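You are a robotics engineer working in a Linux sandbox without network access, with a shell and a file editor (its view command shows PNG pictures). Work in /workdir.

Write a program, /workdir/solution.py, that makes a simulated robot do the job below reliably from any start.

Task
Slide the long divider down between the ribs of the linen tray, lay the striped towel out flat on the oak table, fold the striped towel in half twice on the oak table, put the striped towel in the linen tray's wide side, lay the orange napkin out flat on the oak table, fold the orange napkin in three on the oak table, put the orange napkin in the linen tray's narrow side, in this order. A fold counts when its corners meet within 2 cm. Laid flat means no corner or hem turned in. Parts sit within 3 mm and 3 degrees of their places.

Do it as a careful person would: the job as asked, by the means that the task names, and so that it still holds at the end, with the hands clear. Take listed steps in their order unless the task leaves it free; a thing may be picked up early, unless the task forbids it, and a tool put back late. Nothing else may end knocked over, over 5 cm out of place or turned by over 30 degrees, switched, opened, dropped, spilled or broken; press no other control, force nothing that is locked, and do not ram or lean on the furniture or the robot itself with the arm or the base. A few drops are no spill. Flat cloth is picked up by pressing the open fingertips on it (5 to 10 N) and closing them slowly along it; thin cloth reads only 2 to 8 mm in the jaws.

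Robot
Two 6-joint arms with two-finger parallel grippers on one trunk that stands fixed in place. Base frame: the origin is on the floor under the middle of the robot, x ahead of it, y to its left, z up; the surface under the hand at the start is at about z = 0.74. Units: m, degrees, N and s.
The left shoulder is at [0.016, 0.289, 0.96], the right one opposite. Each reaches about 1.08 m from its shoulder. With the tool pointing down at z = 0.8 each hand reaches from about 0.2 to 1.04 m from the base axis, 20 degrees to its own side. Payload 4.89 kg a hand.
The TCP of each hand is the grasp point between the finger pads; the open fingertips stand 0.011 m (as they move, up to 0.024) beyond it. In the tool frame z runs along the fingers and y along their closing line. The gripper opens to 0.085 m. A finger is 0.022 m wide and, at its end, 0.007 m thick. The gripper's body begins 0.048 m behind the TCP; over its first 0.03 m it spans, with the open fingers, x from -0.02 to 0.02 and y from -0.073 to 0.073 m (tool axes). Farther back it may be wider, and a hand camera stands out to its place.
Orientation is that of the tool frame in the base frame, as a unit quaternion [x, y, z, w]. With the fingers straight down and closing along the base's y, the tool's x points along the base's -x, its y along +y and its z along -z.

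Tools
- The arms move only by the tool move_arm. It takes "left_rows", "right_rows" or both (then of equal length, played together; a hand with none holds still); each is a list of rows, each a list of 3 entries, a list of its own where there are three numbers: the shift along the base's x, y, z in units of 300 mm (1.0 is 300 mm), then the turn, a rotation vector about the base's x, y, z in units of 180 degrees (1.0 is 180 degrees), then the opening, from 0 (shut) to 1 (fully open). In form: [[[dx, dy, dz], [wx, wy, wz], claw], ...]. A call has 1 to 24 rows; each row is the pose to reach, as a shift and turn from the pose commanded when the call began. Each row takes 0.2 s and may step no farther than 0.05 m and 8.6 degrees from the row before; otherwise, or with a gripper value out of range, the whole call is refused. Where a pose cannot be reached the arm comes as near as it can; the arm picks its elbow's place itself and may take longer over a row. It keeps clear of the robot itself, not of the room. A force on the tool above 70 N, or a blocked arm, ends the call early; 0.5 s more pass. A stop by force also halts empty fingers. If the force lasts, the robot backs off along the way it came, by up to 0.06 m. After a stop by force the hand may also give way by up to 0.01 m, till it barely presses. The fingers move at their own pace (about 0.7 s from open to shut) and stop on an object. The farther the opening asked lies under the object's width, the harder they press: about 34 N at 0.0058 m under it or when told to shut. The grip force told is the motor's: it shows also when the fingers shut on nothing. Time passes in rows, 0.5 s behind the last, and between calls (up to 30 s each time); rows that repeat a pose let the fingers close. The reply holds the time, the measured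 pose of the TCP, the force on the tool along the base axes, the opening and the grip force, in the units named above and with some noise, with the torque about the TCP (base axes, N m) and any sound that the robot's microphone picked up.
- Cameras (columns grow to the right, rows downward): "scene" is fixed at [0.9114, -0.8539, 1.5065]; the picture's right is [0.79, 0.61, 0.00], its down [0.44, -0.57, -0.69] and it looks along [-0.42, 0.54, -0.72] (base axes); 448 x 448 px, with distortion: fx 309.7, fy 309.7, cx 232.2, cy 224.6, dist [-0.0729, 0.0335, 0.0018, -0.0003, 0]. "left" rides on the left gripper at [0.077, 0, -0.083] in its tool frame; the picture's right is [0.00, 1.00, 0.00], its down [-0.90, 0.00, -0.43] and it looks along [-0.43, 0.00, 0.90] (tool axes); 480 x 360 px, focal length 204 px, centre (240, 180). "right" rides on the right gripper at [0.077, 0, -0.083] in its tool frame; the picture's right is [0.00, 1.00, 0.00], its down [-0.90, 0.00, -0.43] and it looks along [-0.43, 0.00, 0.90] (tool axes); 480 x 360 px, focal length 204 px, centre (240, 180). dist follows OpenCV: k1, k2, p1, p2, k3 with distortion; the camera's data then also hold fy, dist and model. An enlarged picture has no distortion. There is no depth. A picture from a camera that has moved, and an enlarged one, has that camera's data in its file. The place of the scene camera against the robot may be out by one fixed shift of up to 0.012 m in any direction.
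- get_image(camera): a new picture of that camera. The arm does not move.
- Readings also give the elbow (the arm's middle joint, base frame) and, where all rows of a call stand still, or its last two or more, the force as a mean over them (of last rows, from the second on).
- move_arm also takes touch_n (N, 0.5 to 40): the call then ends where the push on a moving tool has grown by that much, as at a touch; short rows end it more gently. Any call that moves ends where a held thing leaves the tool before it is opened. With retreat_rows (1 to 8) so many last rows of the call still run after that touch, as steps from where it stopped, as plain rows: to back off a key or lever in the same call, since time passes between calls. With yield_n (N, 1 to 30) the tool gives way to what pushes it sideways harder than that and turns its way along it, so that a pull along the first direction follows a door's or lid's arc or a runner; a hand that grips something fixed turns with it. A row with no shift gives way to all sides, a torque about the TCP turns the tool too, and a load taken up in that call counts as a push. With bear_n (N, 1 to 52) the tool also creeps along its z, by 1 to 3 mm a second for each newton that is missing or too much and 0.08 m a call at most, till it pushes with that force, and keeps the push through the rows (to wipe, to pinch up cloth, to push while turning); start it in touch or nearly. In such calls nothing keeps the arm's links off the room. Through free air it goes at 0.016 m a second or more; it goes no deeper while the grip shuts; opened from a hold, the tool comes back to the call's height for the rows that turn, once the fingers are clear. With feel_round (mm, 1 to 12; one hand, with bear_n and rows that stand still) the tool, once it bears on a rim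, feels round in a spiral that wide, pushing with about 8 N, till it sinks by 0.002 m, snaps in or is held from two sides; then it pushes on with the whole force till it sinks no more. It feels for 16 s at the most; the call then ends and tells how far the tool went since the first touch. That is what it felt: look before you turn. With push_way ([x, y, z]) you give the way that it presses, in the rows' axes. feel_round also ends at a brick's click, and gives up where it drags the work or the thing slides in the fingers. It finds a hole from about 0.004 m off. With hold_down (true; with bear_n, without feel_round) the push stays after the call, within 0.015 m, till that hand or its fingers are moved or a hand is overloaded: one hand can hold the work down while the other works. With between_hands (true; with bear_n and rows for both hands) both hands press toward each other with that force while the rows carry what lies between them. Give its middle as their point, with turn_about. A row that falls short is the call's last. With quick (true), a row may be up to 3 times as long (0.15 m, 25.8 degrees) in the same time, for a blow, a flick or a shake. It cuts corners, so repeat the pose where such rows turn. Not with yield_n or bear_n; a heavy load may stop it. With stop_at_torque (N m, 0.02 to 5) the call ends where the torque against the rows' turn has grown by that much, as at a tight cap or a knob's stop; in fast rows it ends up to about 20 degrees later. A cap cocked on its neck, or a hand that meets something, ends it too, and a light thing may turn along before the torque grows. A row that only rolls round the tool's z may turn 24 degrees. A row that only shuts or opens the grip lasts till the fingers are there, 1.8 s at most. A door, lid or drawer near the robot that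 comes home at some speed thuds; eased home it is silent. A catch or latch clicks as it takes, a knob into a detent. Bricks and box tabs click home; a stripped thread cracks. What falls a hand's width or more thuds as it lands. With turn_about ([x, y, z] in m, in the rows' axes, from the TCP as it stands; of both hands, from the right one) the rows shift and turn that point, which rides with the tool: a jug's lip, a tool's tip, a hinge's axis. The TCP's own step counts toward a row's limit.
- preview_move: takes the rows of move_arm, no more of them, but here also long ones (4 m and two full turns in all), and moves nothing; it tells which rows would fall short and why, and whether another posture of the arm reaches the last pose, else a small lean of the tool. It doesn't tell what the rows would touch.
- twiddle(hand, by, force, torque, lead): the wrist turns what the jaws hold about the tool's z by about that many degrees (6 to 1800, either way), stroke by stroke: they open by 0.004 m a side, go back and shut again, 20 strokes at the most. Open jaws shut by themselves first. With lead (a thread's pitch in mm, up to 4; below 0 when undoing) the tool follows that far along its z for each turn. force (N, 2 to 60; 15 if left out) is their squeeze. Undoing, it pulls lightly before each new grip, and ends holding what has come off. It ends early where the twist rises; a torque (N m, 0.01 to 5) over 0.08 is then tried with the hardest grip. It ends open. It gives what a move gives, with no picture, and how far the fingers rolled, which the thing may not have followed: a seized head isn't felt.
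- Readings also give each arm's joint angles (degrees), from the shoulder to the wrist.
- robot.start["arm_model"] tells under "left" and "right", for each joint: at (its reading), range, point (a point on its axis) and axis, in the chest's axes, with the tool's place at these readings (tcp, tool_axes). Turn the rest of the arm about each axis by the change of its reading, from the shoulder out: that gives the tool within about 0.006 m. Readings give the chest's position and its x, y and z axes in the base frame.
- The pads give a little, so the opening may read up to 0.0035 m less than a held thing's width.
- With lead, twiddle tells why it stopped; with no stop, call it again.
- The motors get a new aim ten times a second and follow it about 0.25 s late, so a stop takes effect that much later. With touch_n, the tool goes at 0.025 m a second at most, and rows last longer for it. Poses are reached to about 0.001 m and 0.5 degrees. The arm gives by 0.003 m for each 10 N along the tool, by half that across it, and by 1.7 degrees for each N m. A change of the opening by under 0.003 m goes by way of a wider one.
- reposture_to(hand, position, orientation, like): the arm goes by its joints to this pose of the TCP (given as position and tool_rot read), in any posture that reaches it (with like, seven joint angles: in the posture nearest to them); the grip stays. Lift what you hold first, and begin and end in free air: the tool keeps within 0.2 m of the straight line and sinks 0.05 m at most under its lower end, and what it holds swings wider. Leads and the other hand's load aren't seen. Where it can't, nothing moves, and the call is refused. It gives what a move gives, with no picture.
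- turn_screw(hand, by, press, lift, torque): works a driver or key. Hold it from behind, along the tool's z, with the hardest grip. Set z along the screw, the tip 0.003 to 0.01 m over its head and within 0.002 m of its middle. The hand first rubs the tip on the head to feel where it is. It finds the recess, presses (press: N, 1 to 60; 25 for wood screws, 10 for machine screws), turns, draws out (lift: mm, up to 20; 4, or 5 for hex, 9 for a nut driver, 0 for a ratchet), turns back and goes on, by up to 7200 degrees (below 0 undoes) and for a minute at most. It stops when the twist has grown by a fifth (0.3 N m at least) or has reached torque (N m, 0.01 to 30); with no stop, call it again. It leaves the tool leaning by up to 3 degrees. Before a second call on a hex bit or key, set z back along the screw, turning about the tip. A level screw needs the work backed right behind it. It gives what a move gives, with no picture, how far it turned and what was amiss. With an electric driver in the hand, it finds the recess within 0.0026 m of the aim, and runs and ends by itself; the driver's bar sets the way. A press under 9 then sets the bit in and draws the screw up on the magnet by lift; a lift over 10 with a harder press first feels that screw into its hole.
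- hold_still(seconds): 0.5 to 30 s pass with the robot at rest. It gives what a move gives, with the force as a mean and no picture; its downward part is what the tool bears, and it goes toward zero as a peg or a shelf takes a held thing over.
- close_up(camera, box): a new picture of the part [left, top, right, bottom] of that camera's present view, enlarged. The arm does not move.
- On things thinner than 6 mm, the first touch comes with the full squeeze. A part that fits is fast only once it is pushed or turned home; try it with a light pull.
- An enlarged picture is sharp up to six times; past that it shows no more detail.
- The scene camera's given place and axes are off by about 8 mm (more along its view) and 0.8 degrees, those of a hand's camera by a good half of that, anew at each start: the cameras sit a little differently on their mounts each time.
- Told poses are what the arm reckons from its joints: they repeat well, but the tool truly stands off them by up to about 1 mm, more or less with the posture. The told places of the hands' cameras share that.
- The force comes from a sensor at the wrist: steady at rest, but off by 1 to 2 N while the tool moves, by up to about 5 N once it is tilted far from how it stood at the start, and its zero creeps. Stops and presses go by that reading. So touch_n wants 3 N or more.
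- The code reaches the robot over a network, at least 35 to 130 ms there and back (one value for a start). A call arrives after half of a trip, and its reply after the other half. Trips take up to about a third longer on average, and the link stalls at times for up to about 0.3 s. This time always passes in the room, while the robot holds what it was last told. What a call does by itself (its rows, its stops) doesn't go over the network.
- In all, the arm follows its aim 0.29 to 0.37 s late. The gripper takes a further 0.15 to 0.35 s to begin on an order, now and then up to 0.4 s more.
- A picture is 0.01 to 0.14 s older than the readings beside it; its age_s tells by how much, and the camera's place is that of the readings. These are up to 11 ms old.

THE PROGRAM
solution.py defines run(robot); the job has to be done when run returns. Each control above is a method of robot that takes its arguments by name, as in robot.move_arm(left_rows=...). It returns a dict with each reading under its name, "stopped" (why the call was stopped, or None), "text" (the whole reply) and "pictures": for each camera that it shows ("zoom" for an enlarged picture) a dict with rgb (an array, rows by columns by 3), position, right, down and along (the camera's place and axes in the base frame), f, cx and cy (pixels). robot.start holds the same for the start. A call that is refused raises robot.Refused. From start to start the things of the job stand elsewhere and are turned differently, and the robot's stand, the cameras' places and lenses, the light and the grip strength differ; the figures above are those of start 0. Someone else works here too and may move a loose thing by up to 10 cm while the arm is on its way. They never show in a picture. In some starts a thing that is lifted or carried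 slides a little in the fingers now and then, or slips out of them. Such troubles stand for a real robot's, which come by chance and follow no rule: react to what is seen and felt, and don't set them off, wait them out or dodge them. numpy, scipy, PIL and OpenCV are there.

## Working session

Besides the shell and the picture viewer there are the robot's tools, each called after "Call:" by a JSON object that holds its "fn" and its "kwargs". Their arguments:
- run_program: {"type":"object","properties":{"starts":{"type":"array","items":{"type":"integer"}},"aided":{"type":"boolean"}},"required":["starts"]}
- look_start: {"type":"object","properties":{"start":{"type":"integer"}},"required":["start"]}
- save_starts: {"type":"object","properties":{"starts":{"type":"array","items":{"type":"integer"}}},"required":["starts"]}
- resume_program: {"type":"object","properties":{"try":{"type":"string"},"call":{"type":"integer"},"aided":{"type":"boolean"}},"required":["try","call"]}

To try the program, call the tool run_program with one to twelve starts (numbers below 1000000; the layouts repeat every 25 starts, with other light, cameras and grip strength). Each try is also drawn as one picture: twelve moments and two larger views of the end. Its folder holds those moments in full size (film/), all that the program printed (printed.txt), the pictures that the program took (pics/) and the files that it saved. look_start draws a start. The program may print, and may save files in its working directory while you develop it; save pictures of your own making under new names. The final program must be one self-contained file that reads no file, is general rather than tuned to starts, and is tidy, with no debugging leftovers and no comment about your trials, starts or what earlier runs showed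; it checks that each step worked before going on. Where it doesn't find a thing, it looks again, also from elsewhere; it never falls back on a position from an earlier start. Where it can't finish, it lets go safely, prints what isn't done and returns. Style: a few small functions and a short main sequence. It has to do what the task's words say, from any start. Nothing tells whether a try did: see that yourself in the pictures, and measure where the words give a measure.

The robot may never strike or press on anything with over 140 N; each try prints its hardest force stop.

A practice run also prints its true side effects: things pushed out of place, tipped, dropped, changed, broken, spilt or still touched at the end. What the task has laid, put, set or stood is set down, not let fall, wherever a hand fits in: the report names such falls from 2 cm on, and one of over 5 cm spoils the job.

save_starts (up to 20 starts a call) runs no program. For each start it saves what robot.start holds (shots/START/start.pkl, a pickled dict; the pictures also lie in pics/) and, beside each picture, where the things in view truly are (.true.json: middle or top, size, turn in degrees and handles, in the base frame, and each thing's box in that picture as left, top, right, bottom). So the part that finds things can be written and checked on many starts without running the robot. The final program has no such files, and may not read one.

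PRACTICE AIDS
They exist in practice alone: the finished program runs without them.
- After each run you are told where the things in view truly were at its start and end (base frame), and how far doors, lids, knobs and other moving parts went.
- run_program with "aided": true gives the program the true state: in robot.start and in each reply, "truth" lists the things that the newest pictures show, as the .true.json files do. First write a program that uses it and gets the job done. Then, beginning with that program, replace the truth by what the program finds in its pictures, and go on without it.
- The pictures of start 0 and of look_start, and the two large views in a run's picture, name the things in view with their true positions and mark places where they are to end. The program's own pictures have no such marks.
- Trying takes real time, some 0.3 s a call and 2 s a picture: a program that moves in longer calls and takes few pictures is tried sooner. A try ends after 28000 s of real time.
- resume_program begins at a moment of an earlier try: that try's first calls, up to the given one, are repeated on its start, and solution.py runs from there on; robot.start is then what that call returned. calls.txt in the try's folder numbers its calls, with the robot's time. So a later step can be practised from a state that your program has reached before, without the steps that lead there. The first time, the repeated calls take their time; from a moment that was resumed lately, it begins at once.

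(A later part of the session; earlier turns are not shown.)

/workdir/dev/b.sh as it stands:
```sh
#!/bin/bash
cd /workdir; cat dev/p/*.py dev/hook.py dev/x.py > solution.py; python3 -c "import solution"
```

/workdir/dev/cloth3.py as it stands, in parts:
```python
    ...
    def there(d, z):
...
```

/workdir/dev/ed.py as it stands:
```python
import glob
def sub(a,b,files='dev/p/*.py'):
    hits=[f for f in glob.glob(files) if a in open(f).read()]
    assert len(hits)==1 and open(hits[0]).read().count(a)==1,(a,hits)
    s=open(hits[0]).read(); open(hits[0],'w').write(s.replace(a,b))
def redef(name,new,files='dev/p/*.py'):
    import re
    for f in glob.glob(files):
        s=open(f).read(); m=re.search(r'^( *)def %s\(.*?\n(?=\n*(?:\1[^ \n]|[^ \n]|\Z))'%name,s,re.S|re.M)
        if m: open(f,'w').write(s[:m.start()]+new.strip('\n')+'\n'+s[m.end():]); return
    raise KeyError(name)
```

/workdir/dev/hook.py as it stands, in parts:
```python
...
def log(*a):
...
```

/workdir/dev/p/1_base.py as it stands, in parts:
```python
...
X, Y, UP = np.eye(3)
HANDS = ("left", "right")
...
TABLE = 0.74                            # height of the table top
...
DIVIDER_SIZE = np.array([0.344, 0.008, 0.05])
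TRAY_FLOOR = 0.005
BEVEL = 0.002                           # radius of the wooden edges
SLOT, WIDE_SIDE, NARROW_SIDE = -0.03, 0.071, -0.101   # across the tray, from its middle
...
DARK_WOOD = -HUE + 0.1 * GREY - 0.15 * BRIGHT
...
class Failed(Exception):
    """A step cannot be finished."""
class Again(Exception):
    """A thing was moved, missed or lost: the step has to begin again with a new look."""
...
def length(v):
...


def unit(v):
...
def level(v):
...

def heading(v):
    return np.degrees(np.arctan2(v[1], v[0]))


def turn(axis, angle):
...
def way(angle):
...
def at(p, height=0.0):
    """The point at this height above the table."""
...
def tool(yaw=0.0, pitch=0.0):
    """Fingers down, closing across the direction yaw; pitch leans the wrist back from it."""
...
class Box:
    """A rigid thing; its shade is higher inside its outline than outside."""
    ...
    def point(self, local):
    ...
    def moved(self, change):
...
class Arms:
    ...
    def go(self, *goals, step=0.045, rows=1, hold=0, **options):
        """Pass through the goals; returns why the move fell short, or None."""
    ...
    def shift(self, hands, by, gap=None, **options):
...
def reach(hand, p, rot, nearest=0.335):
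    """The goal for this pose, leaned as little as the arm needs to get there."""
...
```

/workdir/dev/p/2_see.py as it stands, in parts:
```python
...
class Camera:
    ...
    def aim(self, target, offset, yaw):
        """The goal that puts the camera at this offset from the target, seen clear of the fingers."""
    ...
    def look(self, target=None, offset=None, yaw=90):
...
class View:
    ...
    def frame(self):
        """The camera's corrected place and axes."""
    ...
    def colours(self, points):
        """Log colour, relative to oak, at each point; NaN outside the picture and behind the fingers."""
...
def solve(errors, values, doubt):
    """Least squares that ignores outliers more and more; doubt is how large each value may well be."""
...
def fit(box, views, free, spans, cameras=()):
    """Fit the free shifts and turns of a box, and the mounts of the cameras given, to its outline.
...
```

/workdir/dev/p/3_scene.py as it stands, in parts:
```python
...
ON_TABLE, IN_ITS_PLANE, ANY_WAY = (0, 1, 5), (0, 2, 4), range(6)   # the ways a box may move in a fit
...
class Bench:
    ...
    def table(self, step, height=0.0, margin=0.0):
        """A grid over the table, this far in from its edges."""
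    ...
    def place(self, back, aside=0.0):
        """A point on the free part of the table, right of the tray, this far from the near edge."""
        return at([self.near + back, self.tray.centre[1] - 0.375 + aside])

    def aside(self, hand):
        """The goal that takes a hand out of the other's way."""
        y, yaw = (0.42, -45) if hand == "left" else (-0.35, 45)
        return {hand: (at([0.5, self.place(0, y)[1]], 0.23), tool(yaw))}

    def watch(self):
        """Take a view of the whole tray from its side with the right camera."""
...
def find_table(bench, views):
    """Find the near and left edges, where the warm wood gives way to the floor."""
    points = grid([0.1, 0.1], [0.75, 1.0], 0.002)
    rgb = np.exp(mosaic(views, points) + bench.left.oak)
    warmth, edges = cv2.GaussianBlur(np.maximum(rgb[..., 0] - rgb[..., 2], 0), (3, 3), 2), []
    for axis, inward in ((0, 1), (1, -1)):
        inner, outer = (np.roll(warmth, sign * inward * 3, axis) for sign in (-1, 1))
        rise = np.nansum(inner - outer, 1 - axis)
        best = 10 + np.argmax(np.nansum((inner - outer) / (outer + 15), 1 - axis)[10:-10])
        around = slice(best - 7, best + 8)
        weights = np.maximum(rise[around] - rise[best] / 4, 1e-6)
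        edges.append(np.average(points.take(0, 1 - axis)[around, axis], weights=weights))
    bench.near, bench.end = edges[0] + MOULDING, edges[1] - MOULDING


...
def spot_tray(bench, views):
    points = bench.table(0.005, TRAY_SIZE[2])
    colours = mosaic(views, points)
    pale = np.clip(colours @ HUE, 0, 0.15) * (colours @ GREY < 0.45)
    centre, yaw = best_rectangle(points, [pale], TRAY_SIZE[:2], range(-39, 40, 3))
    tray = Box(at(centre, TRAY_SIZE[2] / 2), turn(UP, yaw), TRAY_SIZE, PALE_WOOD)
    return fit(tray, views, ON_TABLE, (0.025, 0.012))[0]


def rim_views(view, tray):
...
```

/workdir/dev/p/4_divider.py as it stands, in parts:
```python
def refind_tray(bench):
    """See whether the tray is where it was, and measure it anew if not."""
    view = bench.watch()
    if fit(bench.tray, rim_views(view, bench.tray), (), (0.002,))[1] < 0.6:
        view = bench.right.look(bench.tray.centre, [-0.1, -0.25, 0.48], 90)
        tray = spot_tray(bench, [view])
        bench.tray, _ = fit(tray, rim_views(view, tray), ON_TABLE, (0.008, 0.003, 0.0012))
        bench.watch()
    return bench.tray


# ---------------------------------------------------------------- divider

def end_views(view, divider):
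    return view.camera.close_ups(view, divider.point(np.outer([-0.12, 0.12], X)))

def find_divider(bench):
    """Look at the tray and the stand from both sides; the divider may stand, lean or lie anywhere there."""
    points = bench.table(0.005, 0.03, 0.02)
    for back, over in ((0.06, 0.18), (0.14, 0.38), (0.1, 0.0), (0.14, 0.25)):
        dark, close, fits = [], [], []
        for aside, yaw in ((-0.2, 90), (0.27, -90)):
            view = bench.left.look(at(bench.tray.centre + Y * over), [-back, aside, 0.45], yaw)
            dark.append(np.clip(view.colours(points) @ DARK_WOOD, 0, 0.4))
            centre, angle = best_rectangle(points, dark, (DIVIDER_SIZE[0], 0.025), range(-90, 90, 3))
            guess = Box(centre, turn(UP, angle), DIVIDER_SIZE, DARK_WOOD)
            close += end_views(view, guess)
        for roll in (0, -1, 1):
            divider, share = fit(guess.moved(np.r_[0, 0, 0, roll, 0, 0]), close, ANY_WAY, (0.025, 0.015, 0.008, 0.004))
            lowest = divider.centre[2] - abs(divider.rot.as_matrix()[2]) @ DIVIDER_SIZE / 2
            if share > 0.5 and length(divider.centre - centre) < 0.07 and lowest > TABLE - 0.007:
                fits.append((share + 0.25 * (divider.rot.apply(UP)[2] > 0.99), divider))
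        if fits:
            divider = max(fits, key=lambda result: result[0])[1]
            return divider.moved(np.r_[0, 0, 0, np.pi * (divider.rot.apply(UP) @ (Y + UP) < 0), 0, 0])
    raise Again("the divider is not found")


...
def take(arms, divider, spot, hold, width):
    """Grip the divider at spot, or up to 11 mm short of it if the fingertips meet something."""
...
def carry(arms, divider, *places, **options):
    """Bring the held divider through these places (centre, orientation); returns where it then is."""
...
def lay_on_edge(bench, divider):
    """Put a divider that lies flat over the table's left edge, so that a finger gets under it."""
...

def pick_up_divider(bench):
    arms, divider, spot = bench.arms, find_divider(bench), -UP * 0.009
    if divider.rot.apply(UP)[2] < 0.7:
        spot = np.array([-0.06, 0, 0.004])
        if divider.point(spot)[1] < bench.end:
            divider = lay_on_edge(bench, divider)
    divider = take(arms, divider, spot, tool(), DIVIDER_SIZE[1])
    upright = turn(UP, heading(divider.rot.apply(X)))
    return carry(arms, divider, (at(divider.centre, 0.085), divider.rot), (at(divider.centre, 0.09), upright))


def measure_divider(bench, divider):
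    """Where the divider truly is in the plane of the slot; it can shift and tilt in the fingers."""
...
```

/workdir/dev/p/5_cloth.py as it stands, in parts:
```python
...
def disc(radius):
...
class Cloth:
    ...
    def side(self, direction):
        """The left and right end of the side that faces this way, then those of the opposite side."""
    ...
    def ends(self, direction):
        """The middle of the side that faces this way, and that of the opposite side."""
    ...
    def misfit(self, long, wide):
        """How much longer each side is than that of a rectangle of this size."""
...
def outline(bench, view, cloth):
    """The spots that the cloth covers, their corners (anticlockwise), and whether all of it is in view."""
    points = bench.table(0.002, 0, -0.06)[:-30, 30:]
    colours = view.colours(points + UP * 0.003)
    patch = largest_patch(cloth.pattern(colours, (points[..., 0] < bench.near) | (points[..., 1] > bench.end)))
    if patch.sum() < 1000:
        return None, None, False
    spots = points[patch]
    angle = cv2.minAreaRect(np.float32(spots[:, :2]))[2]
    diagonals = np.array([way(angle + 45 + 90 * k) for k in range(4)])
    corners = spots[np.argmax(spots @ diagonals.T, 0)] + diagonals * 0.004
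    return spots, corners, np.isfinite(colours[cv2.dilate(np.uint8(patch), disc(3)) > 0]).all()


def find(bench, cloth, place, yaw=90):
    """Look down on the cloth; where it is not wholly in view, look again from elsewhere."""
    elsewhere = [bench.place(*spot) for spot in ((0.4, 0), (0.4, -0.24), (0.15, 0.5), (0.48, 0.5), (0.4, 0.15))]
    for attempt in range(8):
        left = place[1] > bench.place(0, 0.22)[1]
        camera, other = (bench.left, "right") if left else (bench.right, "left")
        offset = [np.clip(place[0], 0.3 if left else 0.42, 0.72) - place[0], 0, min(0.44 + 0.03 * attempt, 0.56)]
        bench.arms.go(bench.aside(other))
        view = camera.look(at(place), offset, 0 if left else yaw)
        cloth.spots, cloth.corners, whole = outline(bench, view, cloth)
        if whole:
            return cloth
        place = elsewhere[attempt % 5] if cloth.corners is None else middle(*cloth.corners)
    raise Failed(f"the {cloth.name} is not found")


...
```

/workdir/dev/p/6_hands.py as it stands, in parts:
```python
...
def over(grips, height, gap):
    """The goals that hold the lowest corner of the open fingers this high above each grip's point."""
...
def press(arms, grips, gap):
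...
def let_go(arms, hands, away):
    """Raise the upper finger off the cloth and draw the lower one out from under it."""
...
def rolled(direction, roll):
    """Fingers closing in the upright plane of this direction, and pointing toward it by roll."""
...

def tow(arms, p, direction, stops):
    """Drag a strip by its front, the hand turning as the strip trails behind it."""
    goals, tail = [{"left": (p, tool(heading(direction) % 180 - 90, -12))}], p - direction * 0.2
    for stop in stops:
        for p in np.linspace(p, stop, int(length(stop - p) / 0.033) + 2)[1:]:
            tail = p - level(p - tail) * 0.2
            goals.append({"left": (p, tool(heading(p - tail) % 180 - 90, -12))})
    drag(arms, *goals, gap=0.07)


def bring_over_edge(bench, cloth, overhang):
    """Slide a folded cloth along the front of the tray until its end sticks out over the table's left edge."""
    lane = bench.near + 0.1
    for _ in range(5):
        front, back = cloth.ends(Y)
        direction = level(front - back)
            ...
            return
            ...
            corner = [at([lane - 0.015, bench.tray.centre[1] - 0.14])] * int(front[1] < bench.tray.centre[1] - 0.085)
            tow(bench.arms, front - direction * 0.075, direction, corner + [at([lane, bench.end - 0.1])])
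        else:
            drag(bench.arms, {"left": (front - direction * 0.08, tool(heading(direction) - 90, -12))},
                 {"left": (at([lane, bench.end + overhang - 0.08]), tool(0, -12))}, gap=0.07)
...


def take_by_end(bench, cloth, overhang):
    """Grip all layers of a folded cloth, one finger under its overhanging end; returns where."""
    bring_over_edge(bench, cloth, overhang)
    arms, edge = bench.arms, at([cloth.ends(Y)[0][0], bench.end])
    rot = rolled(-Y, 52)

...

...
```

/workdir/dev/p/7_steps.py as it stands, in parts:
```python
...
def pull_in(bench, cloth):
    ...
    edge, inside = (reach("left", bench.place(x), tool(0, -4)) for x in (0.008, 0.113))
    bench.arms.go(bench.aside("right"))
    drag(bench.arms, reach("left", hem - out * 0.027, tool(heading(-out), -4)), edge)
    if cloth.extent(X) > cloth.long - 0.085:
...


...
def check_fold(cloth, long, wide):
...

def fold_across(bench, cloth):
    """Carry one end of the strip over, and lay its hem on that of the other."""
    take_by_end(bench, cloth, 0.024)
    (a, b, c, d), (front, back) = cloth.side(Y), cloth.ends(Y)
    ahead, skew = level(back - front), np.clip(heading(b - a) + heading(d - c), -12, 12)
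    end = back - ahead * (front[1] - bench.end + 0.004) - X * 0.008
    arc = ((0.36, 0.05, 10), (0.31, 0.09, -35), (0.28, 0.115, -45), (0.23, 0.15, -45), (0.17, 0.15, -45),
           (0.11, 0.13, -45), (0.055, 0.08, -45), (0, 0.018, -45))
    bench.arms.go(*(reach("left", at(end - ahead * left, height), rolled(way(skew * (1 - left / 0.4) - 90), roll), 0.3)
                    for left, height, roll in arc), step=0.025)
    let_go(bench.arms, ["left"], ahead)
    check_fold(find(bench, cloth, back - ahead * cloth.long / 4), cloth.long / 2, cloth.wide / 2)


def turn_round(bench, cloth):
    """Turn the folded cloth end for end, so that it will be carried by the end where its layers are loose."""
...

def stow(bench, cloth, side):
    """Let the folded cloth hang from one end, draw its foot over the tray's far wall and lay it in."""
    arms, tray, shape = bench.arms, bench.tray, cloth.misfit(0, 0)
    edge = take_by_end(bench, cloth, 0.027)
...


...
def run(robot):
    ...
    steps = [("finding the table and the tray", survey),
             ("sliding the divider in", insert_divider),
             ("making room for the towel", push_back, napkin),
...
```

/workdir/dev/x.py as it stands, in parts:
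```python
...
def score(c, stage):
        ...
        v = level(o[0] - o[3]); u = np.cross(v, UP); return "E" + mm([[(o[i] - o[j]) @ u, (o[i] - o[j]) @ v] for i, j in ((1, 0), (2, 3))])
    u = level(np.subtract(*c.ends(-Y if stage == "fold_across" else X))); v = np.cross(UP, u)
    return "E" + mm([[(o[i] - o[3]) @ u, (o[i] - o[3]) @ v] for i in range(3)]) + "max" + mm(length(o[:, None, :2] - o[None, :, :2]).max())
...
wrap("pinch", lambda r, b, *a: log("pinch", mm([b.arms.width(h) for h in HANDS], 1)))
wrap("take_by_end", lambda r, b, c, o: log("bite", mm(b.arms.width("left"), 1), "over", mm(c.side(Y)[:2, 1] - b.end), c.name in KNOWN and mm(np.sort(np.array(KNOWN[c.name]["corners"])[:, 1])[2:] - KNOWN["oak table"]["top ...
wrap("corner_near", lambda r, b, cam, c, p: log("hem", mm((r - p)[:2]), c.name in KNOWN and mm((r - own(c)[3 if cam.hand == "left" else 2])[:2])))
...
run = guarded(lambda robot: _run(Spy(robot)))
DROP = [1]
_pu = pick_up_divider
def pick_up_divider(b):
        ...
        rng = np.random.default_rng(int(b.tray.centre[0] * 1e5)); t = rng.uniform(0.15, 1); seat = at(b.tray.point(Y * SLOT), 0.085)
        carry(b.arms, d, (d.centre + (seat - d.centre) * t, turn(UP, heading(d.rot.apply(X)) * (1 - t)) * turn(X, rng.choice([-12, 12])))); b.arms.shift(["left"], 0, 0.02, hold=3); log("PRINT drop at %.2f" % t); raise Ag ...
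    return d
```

View /tmp/a.png

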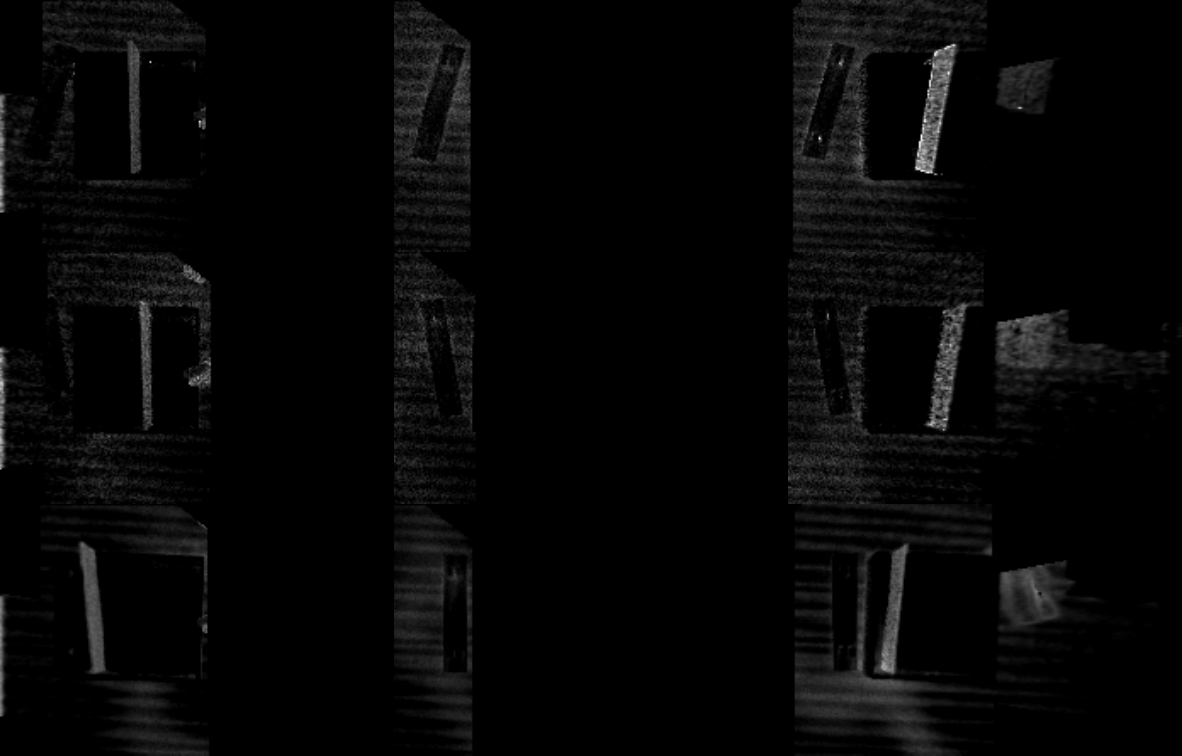

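```bash
cd /workdir; cat > /tmp/e.py <<'E'
exec(open('dev/ed.py').read())
redef('best_rectangle','''
def best_rectangle(points, shades, size, yaws):
    """How much a rectangle stands out from its border at best, with its place and yaw there."""
    step = points[1, 0, 0] - points[0, 0, 0]
    cells = np.dstack(np.mgrid[-60:61, -60:61]) * step
    found = []
    for yaw in yaws:
        beyond = (abs(cells @ turn(UP, yaw).as_matrix()[:2, :2]) - np.divide(size, 2)).max(-1)
        inside, border = beyond < 0, abs(beyond - 0.02) < 0.015
        match = cv2.filter2D(np.nan_to_num(shades), -1, inside / inside.sum() - border / border.sum())
        found.append((match.max(), points.reshape(-1, 3)[match.argmax()], yaw))
    return best(found)
''')
sub('''def heading(v):''','''def best(candidates):
    return max(candidates, key=lambda candidate: candidate[0])


def heading(v):''')
sub('''        best = 10 + np.argmax(np.nansum((inner - outer) / (outer + 15), 1 - axis)[10:-10])
        around = slice(best - 7, best + 8)
        weights = np.maximum(rise[around] - rise[best] / 4, 1e-6)''','''        peak = 10 + np.argmax(np.nansum((inner - outer) / (outer + 15), 1 - axis)[10:-10])
        around = slice(peak - 7, peak + 8)
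        weights = np.maximum(rise[around] - rise[peak] / 4, 1e-6)''')
sub('''    centre, yaw = best_rectangle(points, [pale], TRAY''','''    _, centre, yaw = best_rectangle(points, pale, TRAY''')
redef('find_divider','''
def sight_divider(bench, target, offset):
    """The darkest bar in a view: how clear it is, its middle, the eye, the rays to its ends, and close-ups."""
    view = bench.left.look(target, offset, -90 * np.sign(offset[1]))
    points, (eye, _) = bench.table(0.005, 0.03, 0.02), view.frame()
    dark = np.clip(view.colours(points) @ DARK_WOOD - 0.05, 0, 0.3)
    score, centre, yaw = best_rectangle(points, dark, (DIVIDER_SIZE[0], 0.03), range(-90, 90, 2))
    bar = Box(centre, turn(UP, yaw), DIVIDER_SIZE, DARK_WOOD)
    return score, centre, eye, unit(bar.point(np.outer([-0.17, 0.17], X)) - eye), end_views(view, bar)


def crossing(eyes, rays):
    """The point nearest to all rays."""
    across = [np.eye(3) - np.outer(ray, ray) for ray in rays]
    return np.linalg.solve(sum(across), sum(a @ eye for a, eye in zip(across, eyes)))


def find_divider(bench):
    """Look at the divider from both sides; it may stand, lean or lie anywhere about the tray."""
    target = at(bench.tray.centre + Y * 0.22)
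    for back, aside in ((0.06, 0.24), (0.06, 0.24), (0.14, 0.14), (0, 0.32), (0.14, 0.24)):
        sights = [sight_divider(bench, target, [-back, y, 0.45]) for y in (-aside, aside)]
        _, _, eyes, rays, close = zip(*sights)
        a, b = (crossing(eyes, pair) for pair in zip(*rays))
        slope = np.degrees(np.arcsin(unit(b - a)[2]))
        guess, fits = Box((a + b) / 2, turn(UP, heading(b - a)) * turn(Y, -slope), DIVIDER_SIZE, DARK_WOOD), []
        for roll in (0, -0.6, 0.6, 1.5):
            divider, share = fit(guess.moved(np.r_[0, 0, 0, roll, 0, 0]), sum(close, []), ANY_WAY,
                                 (0.02, 0.012, 0.008, 0.004))
            lowest = divider.centre[2] - abs(divider.rot.as_matrix()[2]) @ DIVIDER_SIZE / 2
            if share > 0.55 and length(divider.centre - guess.centre) < 0.04 and -0.007 < lowest - TABLE < 0.055:
                fits.append((share + 0.2 * (abs(divider.rot.apply(Y)[2]) < 0.05), divider))
        if fits:
            _, divider = best(fits)
            return divider.moved(np.r_[0, 0, 0, np.pi * (divider.rot.apply(UP) @ (Y + UP) < 0), 0, 0])
        target = at(best(sights)[1])
    raise Again("the divider is not found")
''')
redef('pick_up_divider','''
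def pick_up_divider(bench):
    divider, spot = find_divider(bench), -UP * 0.009
    if divider.rot.apply(UP)[2] < 0.7:
        spot = np.array([-0.06, 0, 0.004])
        if divider.point(spot)[1] < bench.end:
            divider = lay_on_edge(bench, divider)
    return take(bench.arms, divider, spot, tool(), DIVIDER_SIZE[1])
''')
redef('insert_divider','''
def raised(divider):
    """How far the higher end of the upright divider is above its seat."""
    return divider.point(np.outer([-0.5, 0.5], X) * DIVIDER_SIZE)[:, 2].max() - TABLE - SEAT


def insert_divider(bench):
    """Lower the divider in small circles, so that each end finds its way between the ribs."""
    arms, divider = bench.arms, pick_up_divider(bench)
    for radius in (0.0025, 0.003, 0.0035, 0.004, 0.005):
        divider = carry(arms, divider, (at(divider.centre, 0.09), divider.rot),
                        (at(divider.centre, 0.09), turn(UP, heading(divider.rot.apply(X)))),
                        (at(bench.tray.point(Y * 0.26), 0.09), bench.tray.rot))
        tray = refind_tray(bench)
        seat, (divider, _) = at(tray.point(Y * SLOT), SEAT), measure_divider(bench, divider)
        divider = carry(arms, divider, (at(divider.centre, 0.09), tray.rot), (seat + UP * 0.055, tray.rot), hold=2)
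        divider, _ = measure_divider(bench, divider)
        helix = [seat + way(45 * k) * radius + UP * (0.043 - k * 0.0004) for k in range(33)] + [seat + UP * 0.026]
        divider, _ = measure_divider(bench, carry(arms, divider, *((p, tray.rot) for p in helix)))
        if raised(divider) < 0.031:
            divider = carry(arms, divider, (at(divider.centre, SEAT - 0.003), divider.rot), touch_n=12)
            divider, _ = measure_divider(bench, divider)
            if raised(divider) < 0.008:
                break
    else:
        raise Failed("the divider does not go between the ribs")
    arms.shift(["left"], 0, 0.03, rows=3, hold=2)
    arms.shift(["left"], UP * 0.15)
    divider, share = measure_divider(bench, replace(divider, centre=seat, rot=tray.rot))
    if share < 0.4 or abs(raised(divider)) > 0.006:
        raise Again("the divider is not seated")
''')
sub('''TRAY_FLOOR = 0.005
''','''SEAT = 0.03                             # height of the seated divider's middle above the table
''')
redef('refind_tray','''
def refind_tray(bench):
    """See whether the tray is where it was, and measure it anew if not."""
    tray, share = fit(bench.tray, rim_views(bench.watch(), bench.tray), (), (0.002,))
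    for offset in ([-0.1, -0.25, 0.48], [0, -0.3, 0.4], [-0.15, -0.15, 0.45]):
        if share > 0.6:
            bench.tray = tray
            return tray
        view = bench.right.look(bench.tray.centre, offset, 90)
        tray = spot_tray(bench, [view])
        tray, share = fit(tray, rim_views(view, tray), ON_TABLE, (0.008, 0.003, 0.0015))
        bench.watch()
    raise Again("the tray is not seen clearly")
''')
sub('''self.tray.centre[1] - 0.375 + aside])''','''self.end - 0.815 + aside])''')
sub('''        y, yaw = (0.42, -45) if hand == "left" else (-0.35, 45)
        return {hand: (at([0.5, self.place(0, y)[1]], 0.23), tool(yaw))}''','''        lane = self.place(0)[1]
        y, yaw = (lane + 0.42, -45) if hand == "left" else (min(lane - 0.4, -0.5), 45)
        if length(self.arms.aim[hand][0] - at([0.5, y], 0.23)) > 0.01:
            self.arms.go({hand: (at([0.5, y], 0.23), tool(yaw))})''')
sub('''    def aside(self, hand):
        """The goal that takes a hand out of the other's way."""''','''    def park(self, hand):
        """Take a hand out of the other's way."""''')
sub('''        bench.arms.go(bench.aside(other))''','''        bench.park(other)''')
sub('''    bench.arms.go(bench.aside("right"))
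''','')
redef('drag','''
def drag(bench, grips, *goals, gap=0.08):
    """Slide the cloth over the table under the open fingertips."""
    arms = bench.arms
    for hand in set(HANDS) - set(grips):
        bench.park(hand)
    press(arms, grips, gap)
    sunk = {h: arms.aim[h][0] - p for h, (p, _, _) in over(grips, 0, gap).items()}
    arms.go(*({h: (p + sunk[h], rot) for h, (p, rot, _) in over(goal, 0, gap).items()} for goal in goals),
            step=0.035)
    arms.shift(grips, UP * 0.09)
''')
import re
for f in ('dev/p/6_hands.py','dev/p/7_steps.py'):
    s=open(f).read()
    s=s.replace('drag(bench.arms,','drag(bench,').replace('tow(bench.arms,','tow(bench,').replace('def tow(arms,','def tow(bench,').replace('drag(arms, *goals','drag(bench, *goals')
    open(f,'w').write(s)
sub('''    if patch.sum() < 1000:''','''    if cv2.erode(np.uint8(patch), disc(8)).sum() < 300:''')
redef('fold_across','''
def fold_across(bench, cloth):
    """Carry one end of the strip over and a little too far, so that its loose corners trail as it lands."""
    grip = take_by_end(bench, cloth, 0.024, -0.012)
    (a, b, c, d), (front, back) = cloth.side(Y), cloth.ends(Y)
    ahead, skew = level(back - front), np.clip(heading(b - a) + heading(d - c), -12, 12)
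    end = back - ahead * (front[1] - bench.end + 0.004) + X * (grip[0] - front[0] - 0.006)
    arc = ((0.36, 0.05, 10), (0.31, 0.09, -35), (0.28, 0.115, -45), (0.23, 0.15, -45), (0.17, 0.15, -45),
           (0.11, 0.135, -45), (0.04, 0.1, -45), (-0.006, 0.06, -45))
    stations = [(at(end - ahead * left - X * 0.008, height), skew * (1 - left / 0.4), roll) for left, height, roll in arc]
    bench.arms.go(*(reach("left", p, rolled(way(yaw - 90), roll), 0.3)
                    for p, yaw, roll in stations + [(at(end, 0.018), skew, -45)]), step=0.02)
    let_go(bench.arms, ["left"], ahead)
    check_fold(find(bench, cloth, back - ahead * cloth.long / 4), cloth.long / 2, cloth.wide / 2)
''')
sub('def take_by_end(bench, cloth, overhang):','def take_by_end(bench, cloth, overhang, aside=0.0):')
sub('at([cloth.ends(Y)[0][0], bench.end])','at([cloth.ends(Y)[0][0] + aside, bench.end])')
sub('''    arms, tray, shape = bench.arms, bench.tray, cloth.misfit(0, 0)''','''    arms, tray = bench.arms, bench.tray''')
sub('lambda r, b, c, o: log("bite"','lambda r, b, c, *o: log("bite"','dev/x.py')
sub('DROP = [1]','DROP = []','dev/x.py')
sub('''        carry(b.arms, d, (d.centre + (seat''','''        d = carry(b.arms, d, (at(d.centre, 0.09), d.rot))
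        carry(b.arms, d, (d.centre + (seat''','dev/x.py')
E
python3 /tmp/e.py && bash dev/b.sh
```

```text
(no output)
```

Call:
{"fn": "run_program", "kwargs": {"starts": [0,1,3,5,6,7,8,10,11,12], "aided": true}}

```text
start 0: the program ran to its end; ended at 731 s after 419 calls; force stops 0; side effects: none; picture: runs/052_start0/film.png
truly, at the start (base frame, m): linen tray middle [0.591, 0.185, 0.762], turned -92.0 degrees; long divider middle [0.626, 0.418, 0.777], turned 0.0 degrees; striped towel middle [0.74, -0.418, 0.745], its own corners [[0.664, -0.275, 0.741], [0.654, -0.558, 0.741], [0.855, -0.56, 0.741], [0.835, -0.274, 0.741]], 48% lying open; oak table top [0.58, 0.02, 0.74], turned -90.0 degrees; linen tray's wide side top [0.593, 0.256, 0.745], turned -92.0 degrees; orange napkin middle [0.71, -0.145, 0.748], its own corners [[0.571, -0.144, 0.742], [0.812, -0.228, 0.741], [0.861, -0.111, 0.741], [0.604, -0.048, 0.741]], 45% lying open; linen tray's narrow side top [0.589, 0.084, 0.745], turned -92.0 degrees; divider stand middle [0.626, 0.418, 0.755], turned 0.0 degrees
truly, at the end (base frame, m): linen tray middle [0.589, 0.187, 0.762], turned -92.0 degrees; long divider middle [0.588, 0.157, 0.77], turned -2.0 degrees; striped towel middle [0.637, 0.255, 0.755], its own corners [[0.511, 0.341, 0.749], [0.519, 0.34, 0.746], [0.534, 0.328, 0.746], [0.712, 0.31, 0.746]], 27% lying open; oak table top [0.58, 0.02, 0.74], turned -90.0 degrees; linen tray's wide side top [0.592, 0.258, 0.745], turned -92.0 degrees; orange napkin middle [0.615, 0.076, 0.75], its own corners [[0.466, 0.047, 0.757], [0.727, 0.022, 0.76], [0.758, 0.084, 0.762], [0.5, 0.132, 0.746]], 38% lying open; linen tray's narrow side top [0.585, 0.086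, 0.745], turned -92.0 degrees; teal t-shirt middle [0.389, -0.759, 0.773], its own corners (two of the hem, then the upper outer ends) [[0.434, -0.753, 0.743], [0.393, -0.747, 0.741], [0.342, -0.687, 0.741], [0.408, -0.861, 0.741]], the middle of its top edge [0.335, -0.773, 0.747], 21% lying open; folded yellow t-shirt middle [0.665, -0.755, 0.771], turned -89.0 degrees; folded yellow t-shirt middle [0.675, -0.751, 0.75], turned -91.0 degrees
The job is done.

start 1: the program ran to its end; ended at 615 s after 374 calls; force stops 0; side effects: none; picture: runs/052_start1/film.png
truly, at the start (base frame, m): linen tray middle [0.653, 0.242, 0.762], turned -90.0 degrees; long divider middle [0.711, 0.519, 0.777], turned 11.0 degrees; striped towel middle [0.779, -0.384, 0.745], its own corners [[0.71, -0.237, 0.741], [0.686, -0.52, 0.741], [0.887, -0.532, 0.741], [0.881, -0.245, 0.741]], 48% lying open; oak table top [0.63, 0.07, 0.74], turned -90.0 degrees; linen tray's wide side top [0.653, 0.313, 0.745], turned -90.0 degrees; orange napkin middle [0.841, -0.095, 0.744], its own corners [[0.729, -0.174, 0.741], [0.974, -0.082, 0.741], [0.927, 0.037, 0.741], [0.696, -0.088, 0.741]], 53% lying open; linen tray's narrow side top [0.653, 0.141, 0.745], turned -90.0 degrees; divider stand middle [0.711, 0.519, 0.755], turned 11.0 degrees
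truly, at the end (base frame, m): linen tray middle [0.653, 0.243, 0.762], turned -90.0 degrees; long divider middle [0.653, 0.213, 0.77], turned 0.0 degrees; striped towel middle [0.679, 0.322, 0.749], its own corners [[0.568, 0.397, 0.75], [0.571, 0.397, 0.747], [0.574, 0.384, 0.748], [0.583, 0.384, 0.746]], 26% lying open; oak table top [0.63, 0.07, 0.74], turned -90.0 degrees; linen tray's wide side top [0.653, 0.314, 0.745], turned -90.0 degrees; orange napkin middle [0.679, 0.141, 0.748], its own corners [[0.54, 0.095, 0.746], [0.812, 0.107, 0.752], [0.826, 0.171, 0.75], [0.552, 0.201, 0.746]], 39% lying open; linen tray's narrow side top [0.653, 0.142, 0.745], turned -90.0 degrees; teal t-shirt middle [0.439, -0.709, 0.773], its own corners (two of the hem, then the upper outer ends) [[0.484, -0.703, 0.743], [0.443, -0.696, 0.741], [0.392, -0.636, 0.741], [0.458, -0.811, 0.741]], the middle of its top edge [0.385, -0.723, 0.747], 21% lying open; folded yellow t-shirt middle [0.715, -0.704, 0.771], turned -89.0 degrees; folded yellow t-shirt middle [0.725, -0.7, 0.75], turned -91.0 degrees
The job is done.

start 3: the program ran to its end; ended at 681 s after 390 calls; force stops 0; side effects: none; picture: runs/052_start3/film.png
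truly, at the start (base frame, m): linen tray middle [0.657, 0.279, 0.762], turned -91.0 degrees; long divider middle [0.694, 0.562, 0.777], turned 5.0 degrees; striped towel middle [0.84, -0.324, 0.745], its own corners [[0.772, -0.177, 0.741], [0.748, -0.461, 0.741], [0.951, -0.47, 0.741], [0.941, -0.185, 0.741]], 49% lying open; oak table top [0.63, 0.12, 0.74], turned -90.0 degrees; linen tray's wide side top [0.658, 0.35, 0.745], turned -91.0 degrees; orange napkin middle [0.801, -0.022, 0.744], its own corners [[0.676, -0.074, 0.741], [0.933, -0.03, 0.741], [0.906, 0.095, 0.741], [0.658, 0.006, 0.741]], 52% lying open; linen tray's narrow side top [0.655, 0.178, 0.745], turned -91.0 degrees; divider stand middle [0.694, 0.562, 0.755], turned 5.0 degrees
truly, at the end (base frame, m): linen tray middle [0.656, 0.281, 0.762], turned -91.0 degrees; long divider middle [0.656, 0.251, 0.77], turned -1.0 degrees; striped towel middle [0.69, 0.349, 0.749], its own corners [[0.577, 0.431, 0.747], [0.583, 0.43, 0.746], [0.593, 0.417, 0.746], [0.605, 0.419, 0.746]], 28% lying open; oak table top [0.63, 0.12, 0.74], turned -90.0 degrees; linen tray's wide side top [0.657, 0.352, 0.745], turned -91.0 degrees; orange napkin middle [0.679, 0.181, 0.747], its own corners [[0.539, 0.137, 0.746], [0.81, 0.146, 0.751], [0.825, 0.209, 0.746], [0.552, 0.241, 0.746]], 38% lying open; linen tray's narrow side top [0.655, 0.18, 0.745], turned -91.0 degrees; teal t-shirt middle [0.439, -0.659, 0.773], its own corners (two of the hem, then the upper outer ends) [[0.484, -0.653, 0.743], [0.443, -0.647, 0.741], [0.392, -0.587, 0.741], [0.458, -0.761, 0.741]], the middle of its top edge [0.385, -0.673, 0.747], 21% lying open; folded yellow t-shirt middle [0.715, -0.655, 0.771], turned -89.0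 degrees; folded yellow t-shirt middle [0.725, -0.651, 0.75], turned -91.0 degrees
Trying again: the divider slipped out of the fingers.
The job is done.

start 5: the program ran to its end; ended at 683 s after 374 calls; force stops 0; side effects: none; picture: runs/052_start5/film.png
truly, at the start (base frame, m): linen tray middle [0.619, 0.294, 0.762], turned -88.0 degrees; long divider middle [0.621, 0.555, 0.777], turned 7.0 degrees; striped towel middle [0.739, -0.323, 0.745], its own corners [[0.673, -0.175, 0.741], [0.64, -0.459, 0.741], [0.848, -0.472, 0.741], [0.842, -0.186, 0.741]], 49% lying open; oak table top [0.58, 0.12, 0.74], turned -90.0 degrees; linen tray's wide side top [0.617, 0.365, 0.745], turned -88.0 degrees; orange napkin middle [0.796, -0.032, 0.744], its own corners [[0.66, -0.022, 0.741], [0.907, -0.104, 0.741], [0.946, 0.018, 0.741], [0.688, 0.065, 0.741]], 52% lying open; linen tray's narrow side top [0.623, 0.193, 0.745], turned -88.0 degrees; divider stand middle [0.621, 0.555, 0.755], turned 7.0 degrees
truly, at the end (base frame, m): linen tray middle [0.619, 0.293, 0.762], turned -88.0 degrees; long divider middle [0.62, 0.263, 0.77], turned 2.0 degrees; striped towel middle [0.637, 0.373, 0.749], its own corners [[0.517, 0.442, 0.746], [0.525, 0.445, 0.746], [0.534, 0.429, 0.747], [0.542, 0.429, 0.746]], 28% lying open; oak table top [0.58, 0.12, 0.74], turned -90.0 degrees; linen tray's wide side top [0.617, 0.364, 0.745], turned -88.0 degrees; orange napkin middle [0.638, 0.185, 0.748], its own corners [[0.502, 0.134, 0.746], [0.775, 0.155, 0.755], [0.785, 0.214, 0.746], [0.51, 0.244, 0.746]], 38% lying open; linen tray's narrow side top [0.622, 0.193, 0.745], turned -88.0 degrees; teal t-shirt middle [0.389, -0.659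, 0.773], its own corners (two of the hem, then the upper outer ends) [[0.434, -0.653, 0.743], [0.393, -0.647, 0.741], [0.342, -0.587, 0.741], [0.408, -0.761, 0.741]], the middle of its top edge [0.335, -0.673, 0.747], 21% lying open; folded yellow t-shirt middle [0.665, -0.655, 0.771], turned -89.0 degrees; folded yellow t-shirt middle [0.675, -0.651, 0.75], turned -91.0 degrees
The job is done.

start 6: the program ran to its end; ended at 631 s after 361 calls; force stops 0; side effects: none; picture: runs/052_start6/film.png
truly, at the start (base frame, m): linen tray middle [0.73, 0.33, 0.762], turned -86.0 degrees; long divider middle [0.768, 0.616, 0.777], turned -11.0 degrees; striped towel middle [0.824, -0.284, 0.745], its own corners [[0.755, -0.138, 0.741], [0.735, -0.422, 0.741], [0.937, -0.428, 0.741], [0.922, -0.143, 0.741]], 49% lying open; oak table top [0.68, 0.17, 0.74], turned -90.0 degrees; linen tray's wide side top [0.725, 0.401, 0.745], turned -86.0 degrees; orange napkin middle [0.839, -0.003, 0.744], its own corners [[0.724, -0.08, 0.741], [0.972, 0.007, 0.741], [0.927, 0.129, 0.741], [0.694, 0.008, 0.741]], 52% lying open; linen tray's narrow side top [0.737, 0.229, 0.745], turned -86.0 degrees
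truly, at the end (base frame, m): linen tray middle [0.73, 0.331, 0.762], turned -86.0 degrees; long divider middle [0.733, 0.301, 0.77], turned 4.0 degrees; striped towel middle [0.748, 0.409, 0.749], its own corners [[0.629, 0.478, 0.747], [0.633, 0.48, 0.746], [0.644, 0.463, 0.746], [0.655, 0.466, 0.746]], 28% lying open; oak table top [0.68, 0.17, 0.74], turned -90.0 degrees; linen tray's wide side top [0.725, 0.401, 0.745], turned -86.0 degrees; orange napkin middle [0.764, 0.226, 0.749], its own corners [[0.624, 0.188, 0.769], [0.897, 0.195, 0.755], [0.907, 0.268, 0.747], [0.627, 0.267, 0.746]], 37% lying open; linen tray's narrow side top [0.737, 0.23, 0.745], turned -86.0 degrees; teal t-shirt middle [0.489, -0.609, 0.773], its own corners (two of the hem, then the upper outer ends) [[0.534, -0.603, 0.743], [0.493, -0.597, 0.741], [0.442, -0.537, 0.741], [0.508, -0.711, 0.741]], the middle of its top edge [0.435, -0.623, 0.747], 21% lying open; folded yellow t-shirt middle [0.765, -0.605, 0.771], turned -89.0 degrees; folded yellow t-shirt middle [0.775, -0.601, 0.75], turned -91.0 degrees
The job is done.

start 7: the program ran to its end; ended at 597 s after 354 calls; force stops 0; side effects: none; picture: runs/052_start7/film.png
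truly, at the start (base frame, m): linen tray middle [0.711, 0.226, 0.762], turned -96.0 degrees; long divider middle [0.727, 0.478, 0.777], turned 3.0 degrees; striped towel middle [0.834, -0.368, 0.745], its own corners [[0.759, -0.225, 0.741], [0.748, -0.507, 0.741], [0.95, -0.51, 0.741], [0.929, -0.224, 0.741]], 48% lying open; oak table top [0.68, 0.07, 0.74], turned -90.0 degrees; linen tray's wide side top [0.719, 0.296, 0.745], turned -96.0 degrees; orange napkin middle [0.842, -0.115, 0.744], its own corners [[0.716, -0.165, 0.741], [0.973, -0.13, 0.741], [0.955, -0.004, 0.741], [0.702, -0.075, 0.741]], 52% lying open; linen tray's narrow side top [0.7, 0.125, 0.745], turned -96.0 degrees; divider stand middle [0.727, 0.478, 0.755], turned 3.0 degrees
truly, at the end (base frame, m): linen tray middle [0.712, 0.227, 0.762], turned -96.0 degrees; long divider middle [0.709, 0.197, 0.77], turned -6.0 degrees; striped towel middle [0.749, 0.298, 0.749], its own corners [[0.644, 0.388, 0.75], [0.647, 0.386, 0.746], [0.657, 0.372, 0.746], [0.709, 0.317, 0.746]], 27% lying open; oak table top [0.68, 0.07, 0.74], turned -90.0 degrees; linen tray's wide side top [0.719, 0.297, 0.745], turned -96.0 degrees; orange napkin middle [0.725, 0.127, 0.749], its own corners [[0.584, 0.103, 0.771], [0.852, 0.082, 0.758], [0.871, 0.154, 0.746], [0.594, 0.184, 0.746]], 36% lying open; linen tray's narrow side top [0.701, 0.126, 0.745], turned -96.0 degrees; teal t-shirt middle [0.489, -0.709, 0.773], its own corners (two of the hem, then the upper outer ends) [[0.534, -0.703, 0.743], [0.493, -0.696, 0.741], [0.442, -0.636, 0.741], [0.508, -0.811, 0.741]], the middle of its top edge [0.435, -0.723, 0.747], 21% lying open; folded yellow t-shirt middle [0.765, -0.704, 0.771], turned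 -89.0 degrees; folded yellow t-shirt middle [0.775, -0.7, 0.75], turned -91.0 degrees
The job is done.

start 8: the program ran to its end; ended at 803 s after 449 calls; force stops 0; side effects: none; picture: runs/052_start8/film.png
truly, at the start (base frame, m): linen tray middle [0.687, 0.227, 0.762], turned -91.0 degrees; long divider middle [0.716, 0.472, 0.777], turned 5.0 degrees; striped towel middle [0.834, -0.377, 0.745], its own corners [[0.768, -0.229, 0.741], [0.738, -0.511, 0.741], [0.938, -0.527, 0.741], [0.939, -0.241, 0.741]], 48% lying open; oak table top [0.63, 0.07, 0.74], turned -90.0 degrees; linen tray's wide side top [0.688, 0.298, 0.745], turned -91.0 degrees; orange napkin middle [0.799, -0.108, 0.744], its own corners [[0.672, -0.161, 0.741], [0.93, -0.124, 0.741], [0.912, 0.003, 0.741], [0.659, -0.069, 0.741]], 52% lying open; linen tray's narrow side top [0.686, 0.126, 0.745], turned -91.0 degrees; divider stand middle [0.716, 0.472, 0.755], turned 5.0 degrees
truly, at the end (base frame, m): linen tray middle [0.688, 0.228, 0.762], turned -91.0 degrees; long divider middle [0.688, 0.198, 0.77], turned -1.0 degrees; striped towel middle [0.743, 0.347, 0.763], its own corners [[0.608, 0.376, 0.75], [0.613, 0.375, 0.746], [0.753, 0.495, 0.754], [0.747, 0.487, 0.753]], 36% lying open; oak table top [0.63, 0.07, 0.74], turned -90.0 degrees; linen tray's wide side top [0.689, 0.299, 0.745], turned -91.0 degrees; orange napkin middle [0.557, -0.173, 0.741], its own corners [[0.389, -0.074, 0.741], [0.442, -0.328, 0.741], [0.718, -0.28, 0.741], [0.654, -0.013, 0.741]], 99% lying open; linen tray's narrow side top [0.686, 0.127, 0.745], turned -91.0 degrees; divider stand middle [0.716, 0.474, 0.755], turned 5.0 degrees
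Stopped: the orange napkin does not lie flat. Not done: laying the napkin flat, folding the napkin in three, putting the napkin in the narrow side.

start 10: the program ran to its end; ended at 680 s after 384 calls; force stops 0; side effects: none; picture: runs/052_start10/film.png
truly, at the start (base frame, m): linen tray middle [0.605, 0.229, 0.762], turned -92.0 degrees; long divider middle [0.629, 0.494, 0.777], turned -3.0 degrees; striped towel middle [0.77, -0.379, 0.745], its own corners [[0.682, -0.243, 0.741], [0.695, -0.527, 0.741], [0.897, -0.511, 0.741], [0.852, -0.228, 0.741]], 48% lying open; oak table top [0.58, 0.07, 0.74], turned -90.0 degrees; linen tray's wide side top [0.607, 0.3, 0.745], turned -92.0 degrees; orange napkin middle [0.71, -0.126, 0.744], its own corners [[0.579, -0.168, 0.741], [0.84, -0.152, 0.741], [0.831, -0.024, 0.741], [0.573, -0.076, 0.741]], 52% lying open; linen tray's narrow side top [0.602, 0.128, 0.745], turned -92.0 degrees; divider stand middle [0.629, 0.494, 0.755], turned -3.0 degrees
truly, at the end (base frame, m): linen tray middle [0.603, 0.23, 0.762], turned -93.0 degrees; long divider middle [0.602, 0.2, 0.77], turned -3.0 degrees; striped towel middle [0.635, 0.306, 0.749], its own corners [[0.52, 0.382, 0.747], [0.524, 0.383, 0.746], [0.54, 0.373, 0.746], [0.595, 0.319, 0.746]], 28% lying open; oak table top [0.58, 0.07, 0.74], turned -90.0 degrees; linen tray's wide side top [0.606, 0.301, 0.745], turned -93.0 degrees; orange napkin middle [0.632, 0.127, 0.751], its own corners [[0.494, 0.081, 0.746], [0.759, 0.103, 0.754], [0.769, 0.096, 0.763], [0.531, 0.198, 0.746]], 40% lying open; linen tray's narrow side top [0.598, 0.129, 0.745], turned -93.0 degrees; teal t-shirt middle [0.389, -0.709, 0.773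], its own corners (two of the hem, then the upper outer ends) [[0.434, -0.703, 0.743], [0.393, -0.696, 0.741], [0.342, -0.636, 0.741], [0.408, -0.811, 0.741]], the middle of its top edge [0.335, -0.723, 0.747], 21% lying open; folded yellow t-shirt middle [0.665, -0.704, 0.771], turned -89.0 degrees; folded yellow t-shirt middle [0.675, -0.7, 0.75], turned -91.0 degrees
The job is done.

start 11: the program ran to its end; ended at 769 s after 441 calls; force stops 0; side effects: none; picture: runs/052_start11/film.png
truly, at the start (base frame, m): linen tray middle [0.593, 0.337, 0.762], turned -91.0 degrees; long divider middle [0.626, 0.596, 0.777], turned 2.0 degrees; striped towel middle [0.777, -0.282, 0.745], its own corners [[0.708, -0.136, 0.741], [0.687, -0.421, 0.741], [0.89, -0.427, 0.741], [0.875, -0.141, 0.741]], 48% lying open; oak table top [0.58, 0.17, 0.74], turned -90.0 degrees; linen tray's wide side top [0.594, 0.408, 0.745], turned -91.0 degrees; orange napkin middle [0.724, -0.026, 0.744], its own corners [[0.587, -0.043, 0.741], [0.846, -0.077, 0.741], [0.861, 0.052, 0.741], [0.599, 0.048, 0.741]], 52% lying open; linen tray's narrow side top [0.59, 0.236, 0.745], turned -91.0 degrees
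truly, at the end (base frame, m): linen tray middle [0.593, 0.338, 0.762], turned -91.0 degrees; long divider middle [0.592, 0.309, 0.77], turned -1.0 degrees; striped towel middle [0.624, 0.412, 0.75], its own corners [[0.507, 0.475, 0.75], [0.512, 0.484, 0.746], [0.524, 0.479, 0.747], [0.531, 0.479, 0.746]], 27% lying open; oak table top [0.58, 0.17, 0.74], turned -90.0 degrees; linen tray's wide side top [0.594, 0.409, 0.745], turned -91.0 degrees; orange napkin middle [0.612, 0.232, 0.75], its own corners [[0.475, 0.187, 0.75], [0.741, 0.205, 0.768], [0.754, 0.226, 0.758], [0.496, 0.298, 0.746]], 38% lying open; linen tray's narrow side top [0.59, 0.237, 0.745], turned -91.0 degrees; teal t-shirt middle [0.389, -0.609, 0.773], its own corners (two of the hem, then the upper outer ends) [[0.434, -0.603, 0.743], [0.393, -0.597, 0.741], [0.342, -0.537, 0.741], [0.408, -0.711, 0.741]], the middle of its top edge [0.335, -0.623, 0.747], 21% lying open; folded yellow t-shirt middle [0.665, -0.605, 0.771], turned -89.0 degrees; folded yellow t-shirt middle [0.675, -0.601, 0.75], turned -91.0 degrees
The job is done.

start 12: the program ran to its end; ended at 642 s after 368 calls; force stops 0; side effects: none; picture: runs/052_start12/film.png
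truly, at the start (base frame, m): linen tray middle [0.663, 0.286, 0.762], turned -87.0 degrees; long divider middle [0.693, 0.541, 0.777], turned 6.0 degrees; striped towel middle [0.83, -0.32, 0.745], its own corners [[0.751, -0.177, 0.741], [0.747, -0.463, 0.741], [0.947, -0.46, 0.741], [0.922, -0.174, 0.741]], 49% lying open; oak table top [0.63, 0.12, 0.74], turned -90.0 degrees; linen tray's wide side top [0.659, 0.357, 0.745], turned -87.0 degrees; orange napkin middle [0.867, -0.045, 0.747], its own corners [[0.732, -0.075, 0.741], [0.987, -0.103, 0.741], [1.004, 0.028, 0.741], [0.741, 0.023, 0.741]], 46% lying open; linen tray's narrow side top [0.668, 0.185, 0.745], turned -87.0 degrees; divider stand middle [0.693, 0.541, 0.755], turned 6.0 degrees
truly, at the end (base frame, m): linen tray middle [0.661, 0.283, 0.762], turned -87.0 degrees; long divider middle [0.663, 0.254, 0.77], turned 3.0 degrees; striped towel middle [0.686, 0.359, 0.75], its own corners [[0.568, 0.43, 0.748], [0.571, 0.43, 0.746], [0.584, 0.42, 0.746], [0.637, 0.388, 0.746]], 27% lying open; oak table top [0.63, 0.12, 0.74], turned -90.0 degrees; linen tray's wide side top [0.657, 0.354, 0.745], turned -87.0 degrees; orange napkin middle [0.693, 0.182, 0.748], its own corners [[0.553, 0.133, 0.746], [0.825, 0.153, 0.752], [0.837, 0.217, 0.757], [0.562, 0.236, 0.746]], 40% lying open; linen tray's narrow side top [0.666, 0.183, 0.745], turned -87.0 degrees; teal t-shirt middle [0.439, -0.659, 0.773], its own corners (two of the hem, then the upper outer ends) [[0.484, -0.653, 0.743], [0.443, -0.646, 0.741], [0.392, -0.586, 0.741], [0.458, -0.761, 0.741]], the middle of its top edge [0.385, -0.673, 0.747], 21% lying open; folded yellow t-shirt middle [0.715, -0.654, 0.771], turned -89.0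 degrees; folded yellow t-shirt middle [0.725, -0.65, 0.75], turned -91.0 degrees
The job is done.
```

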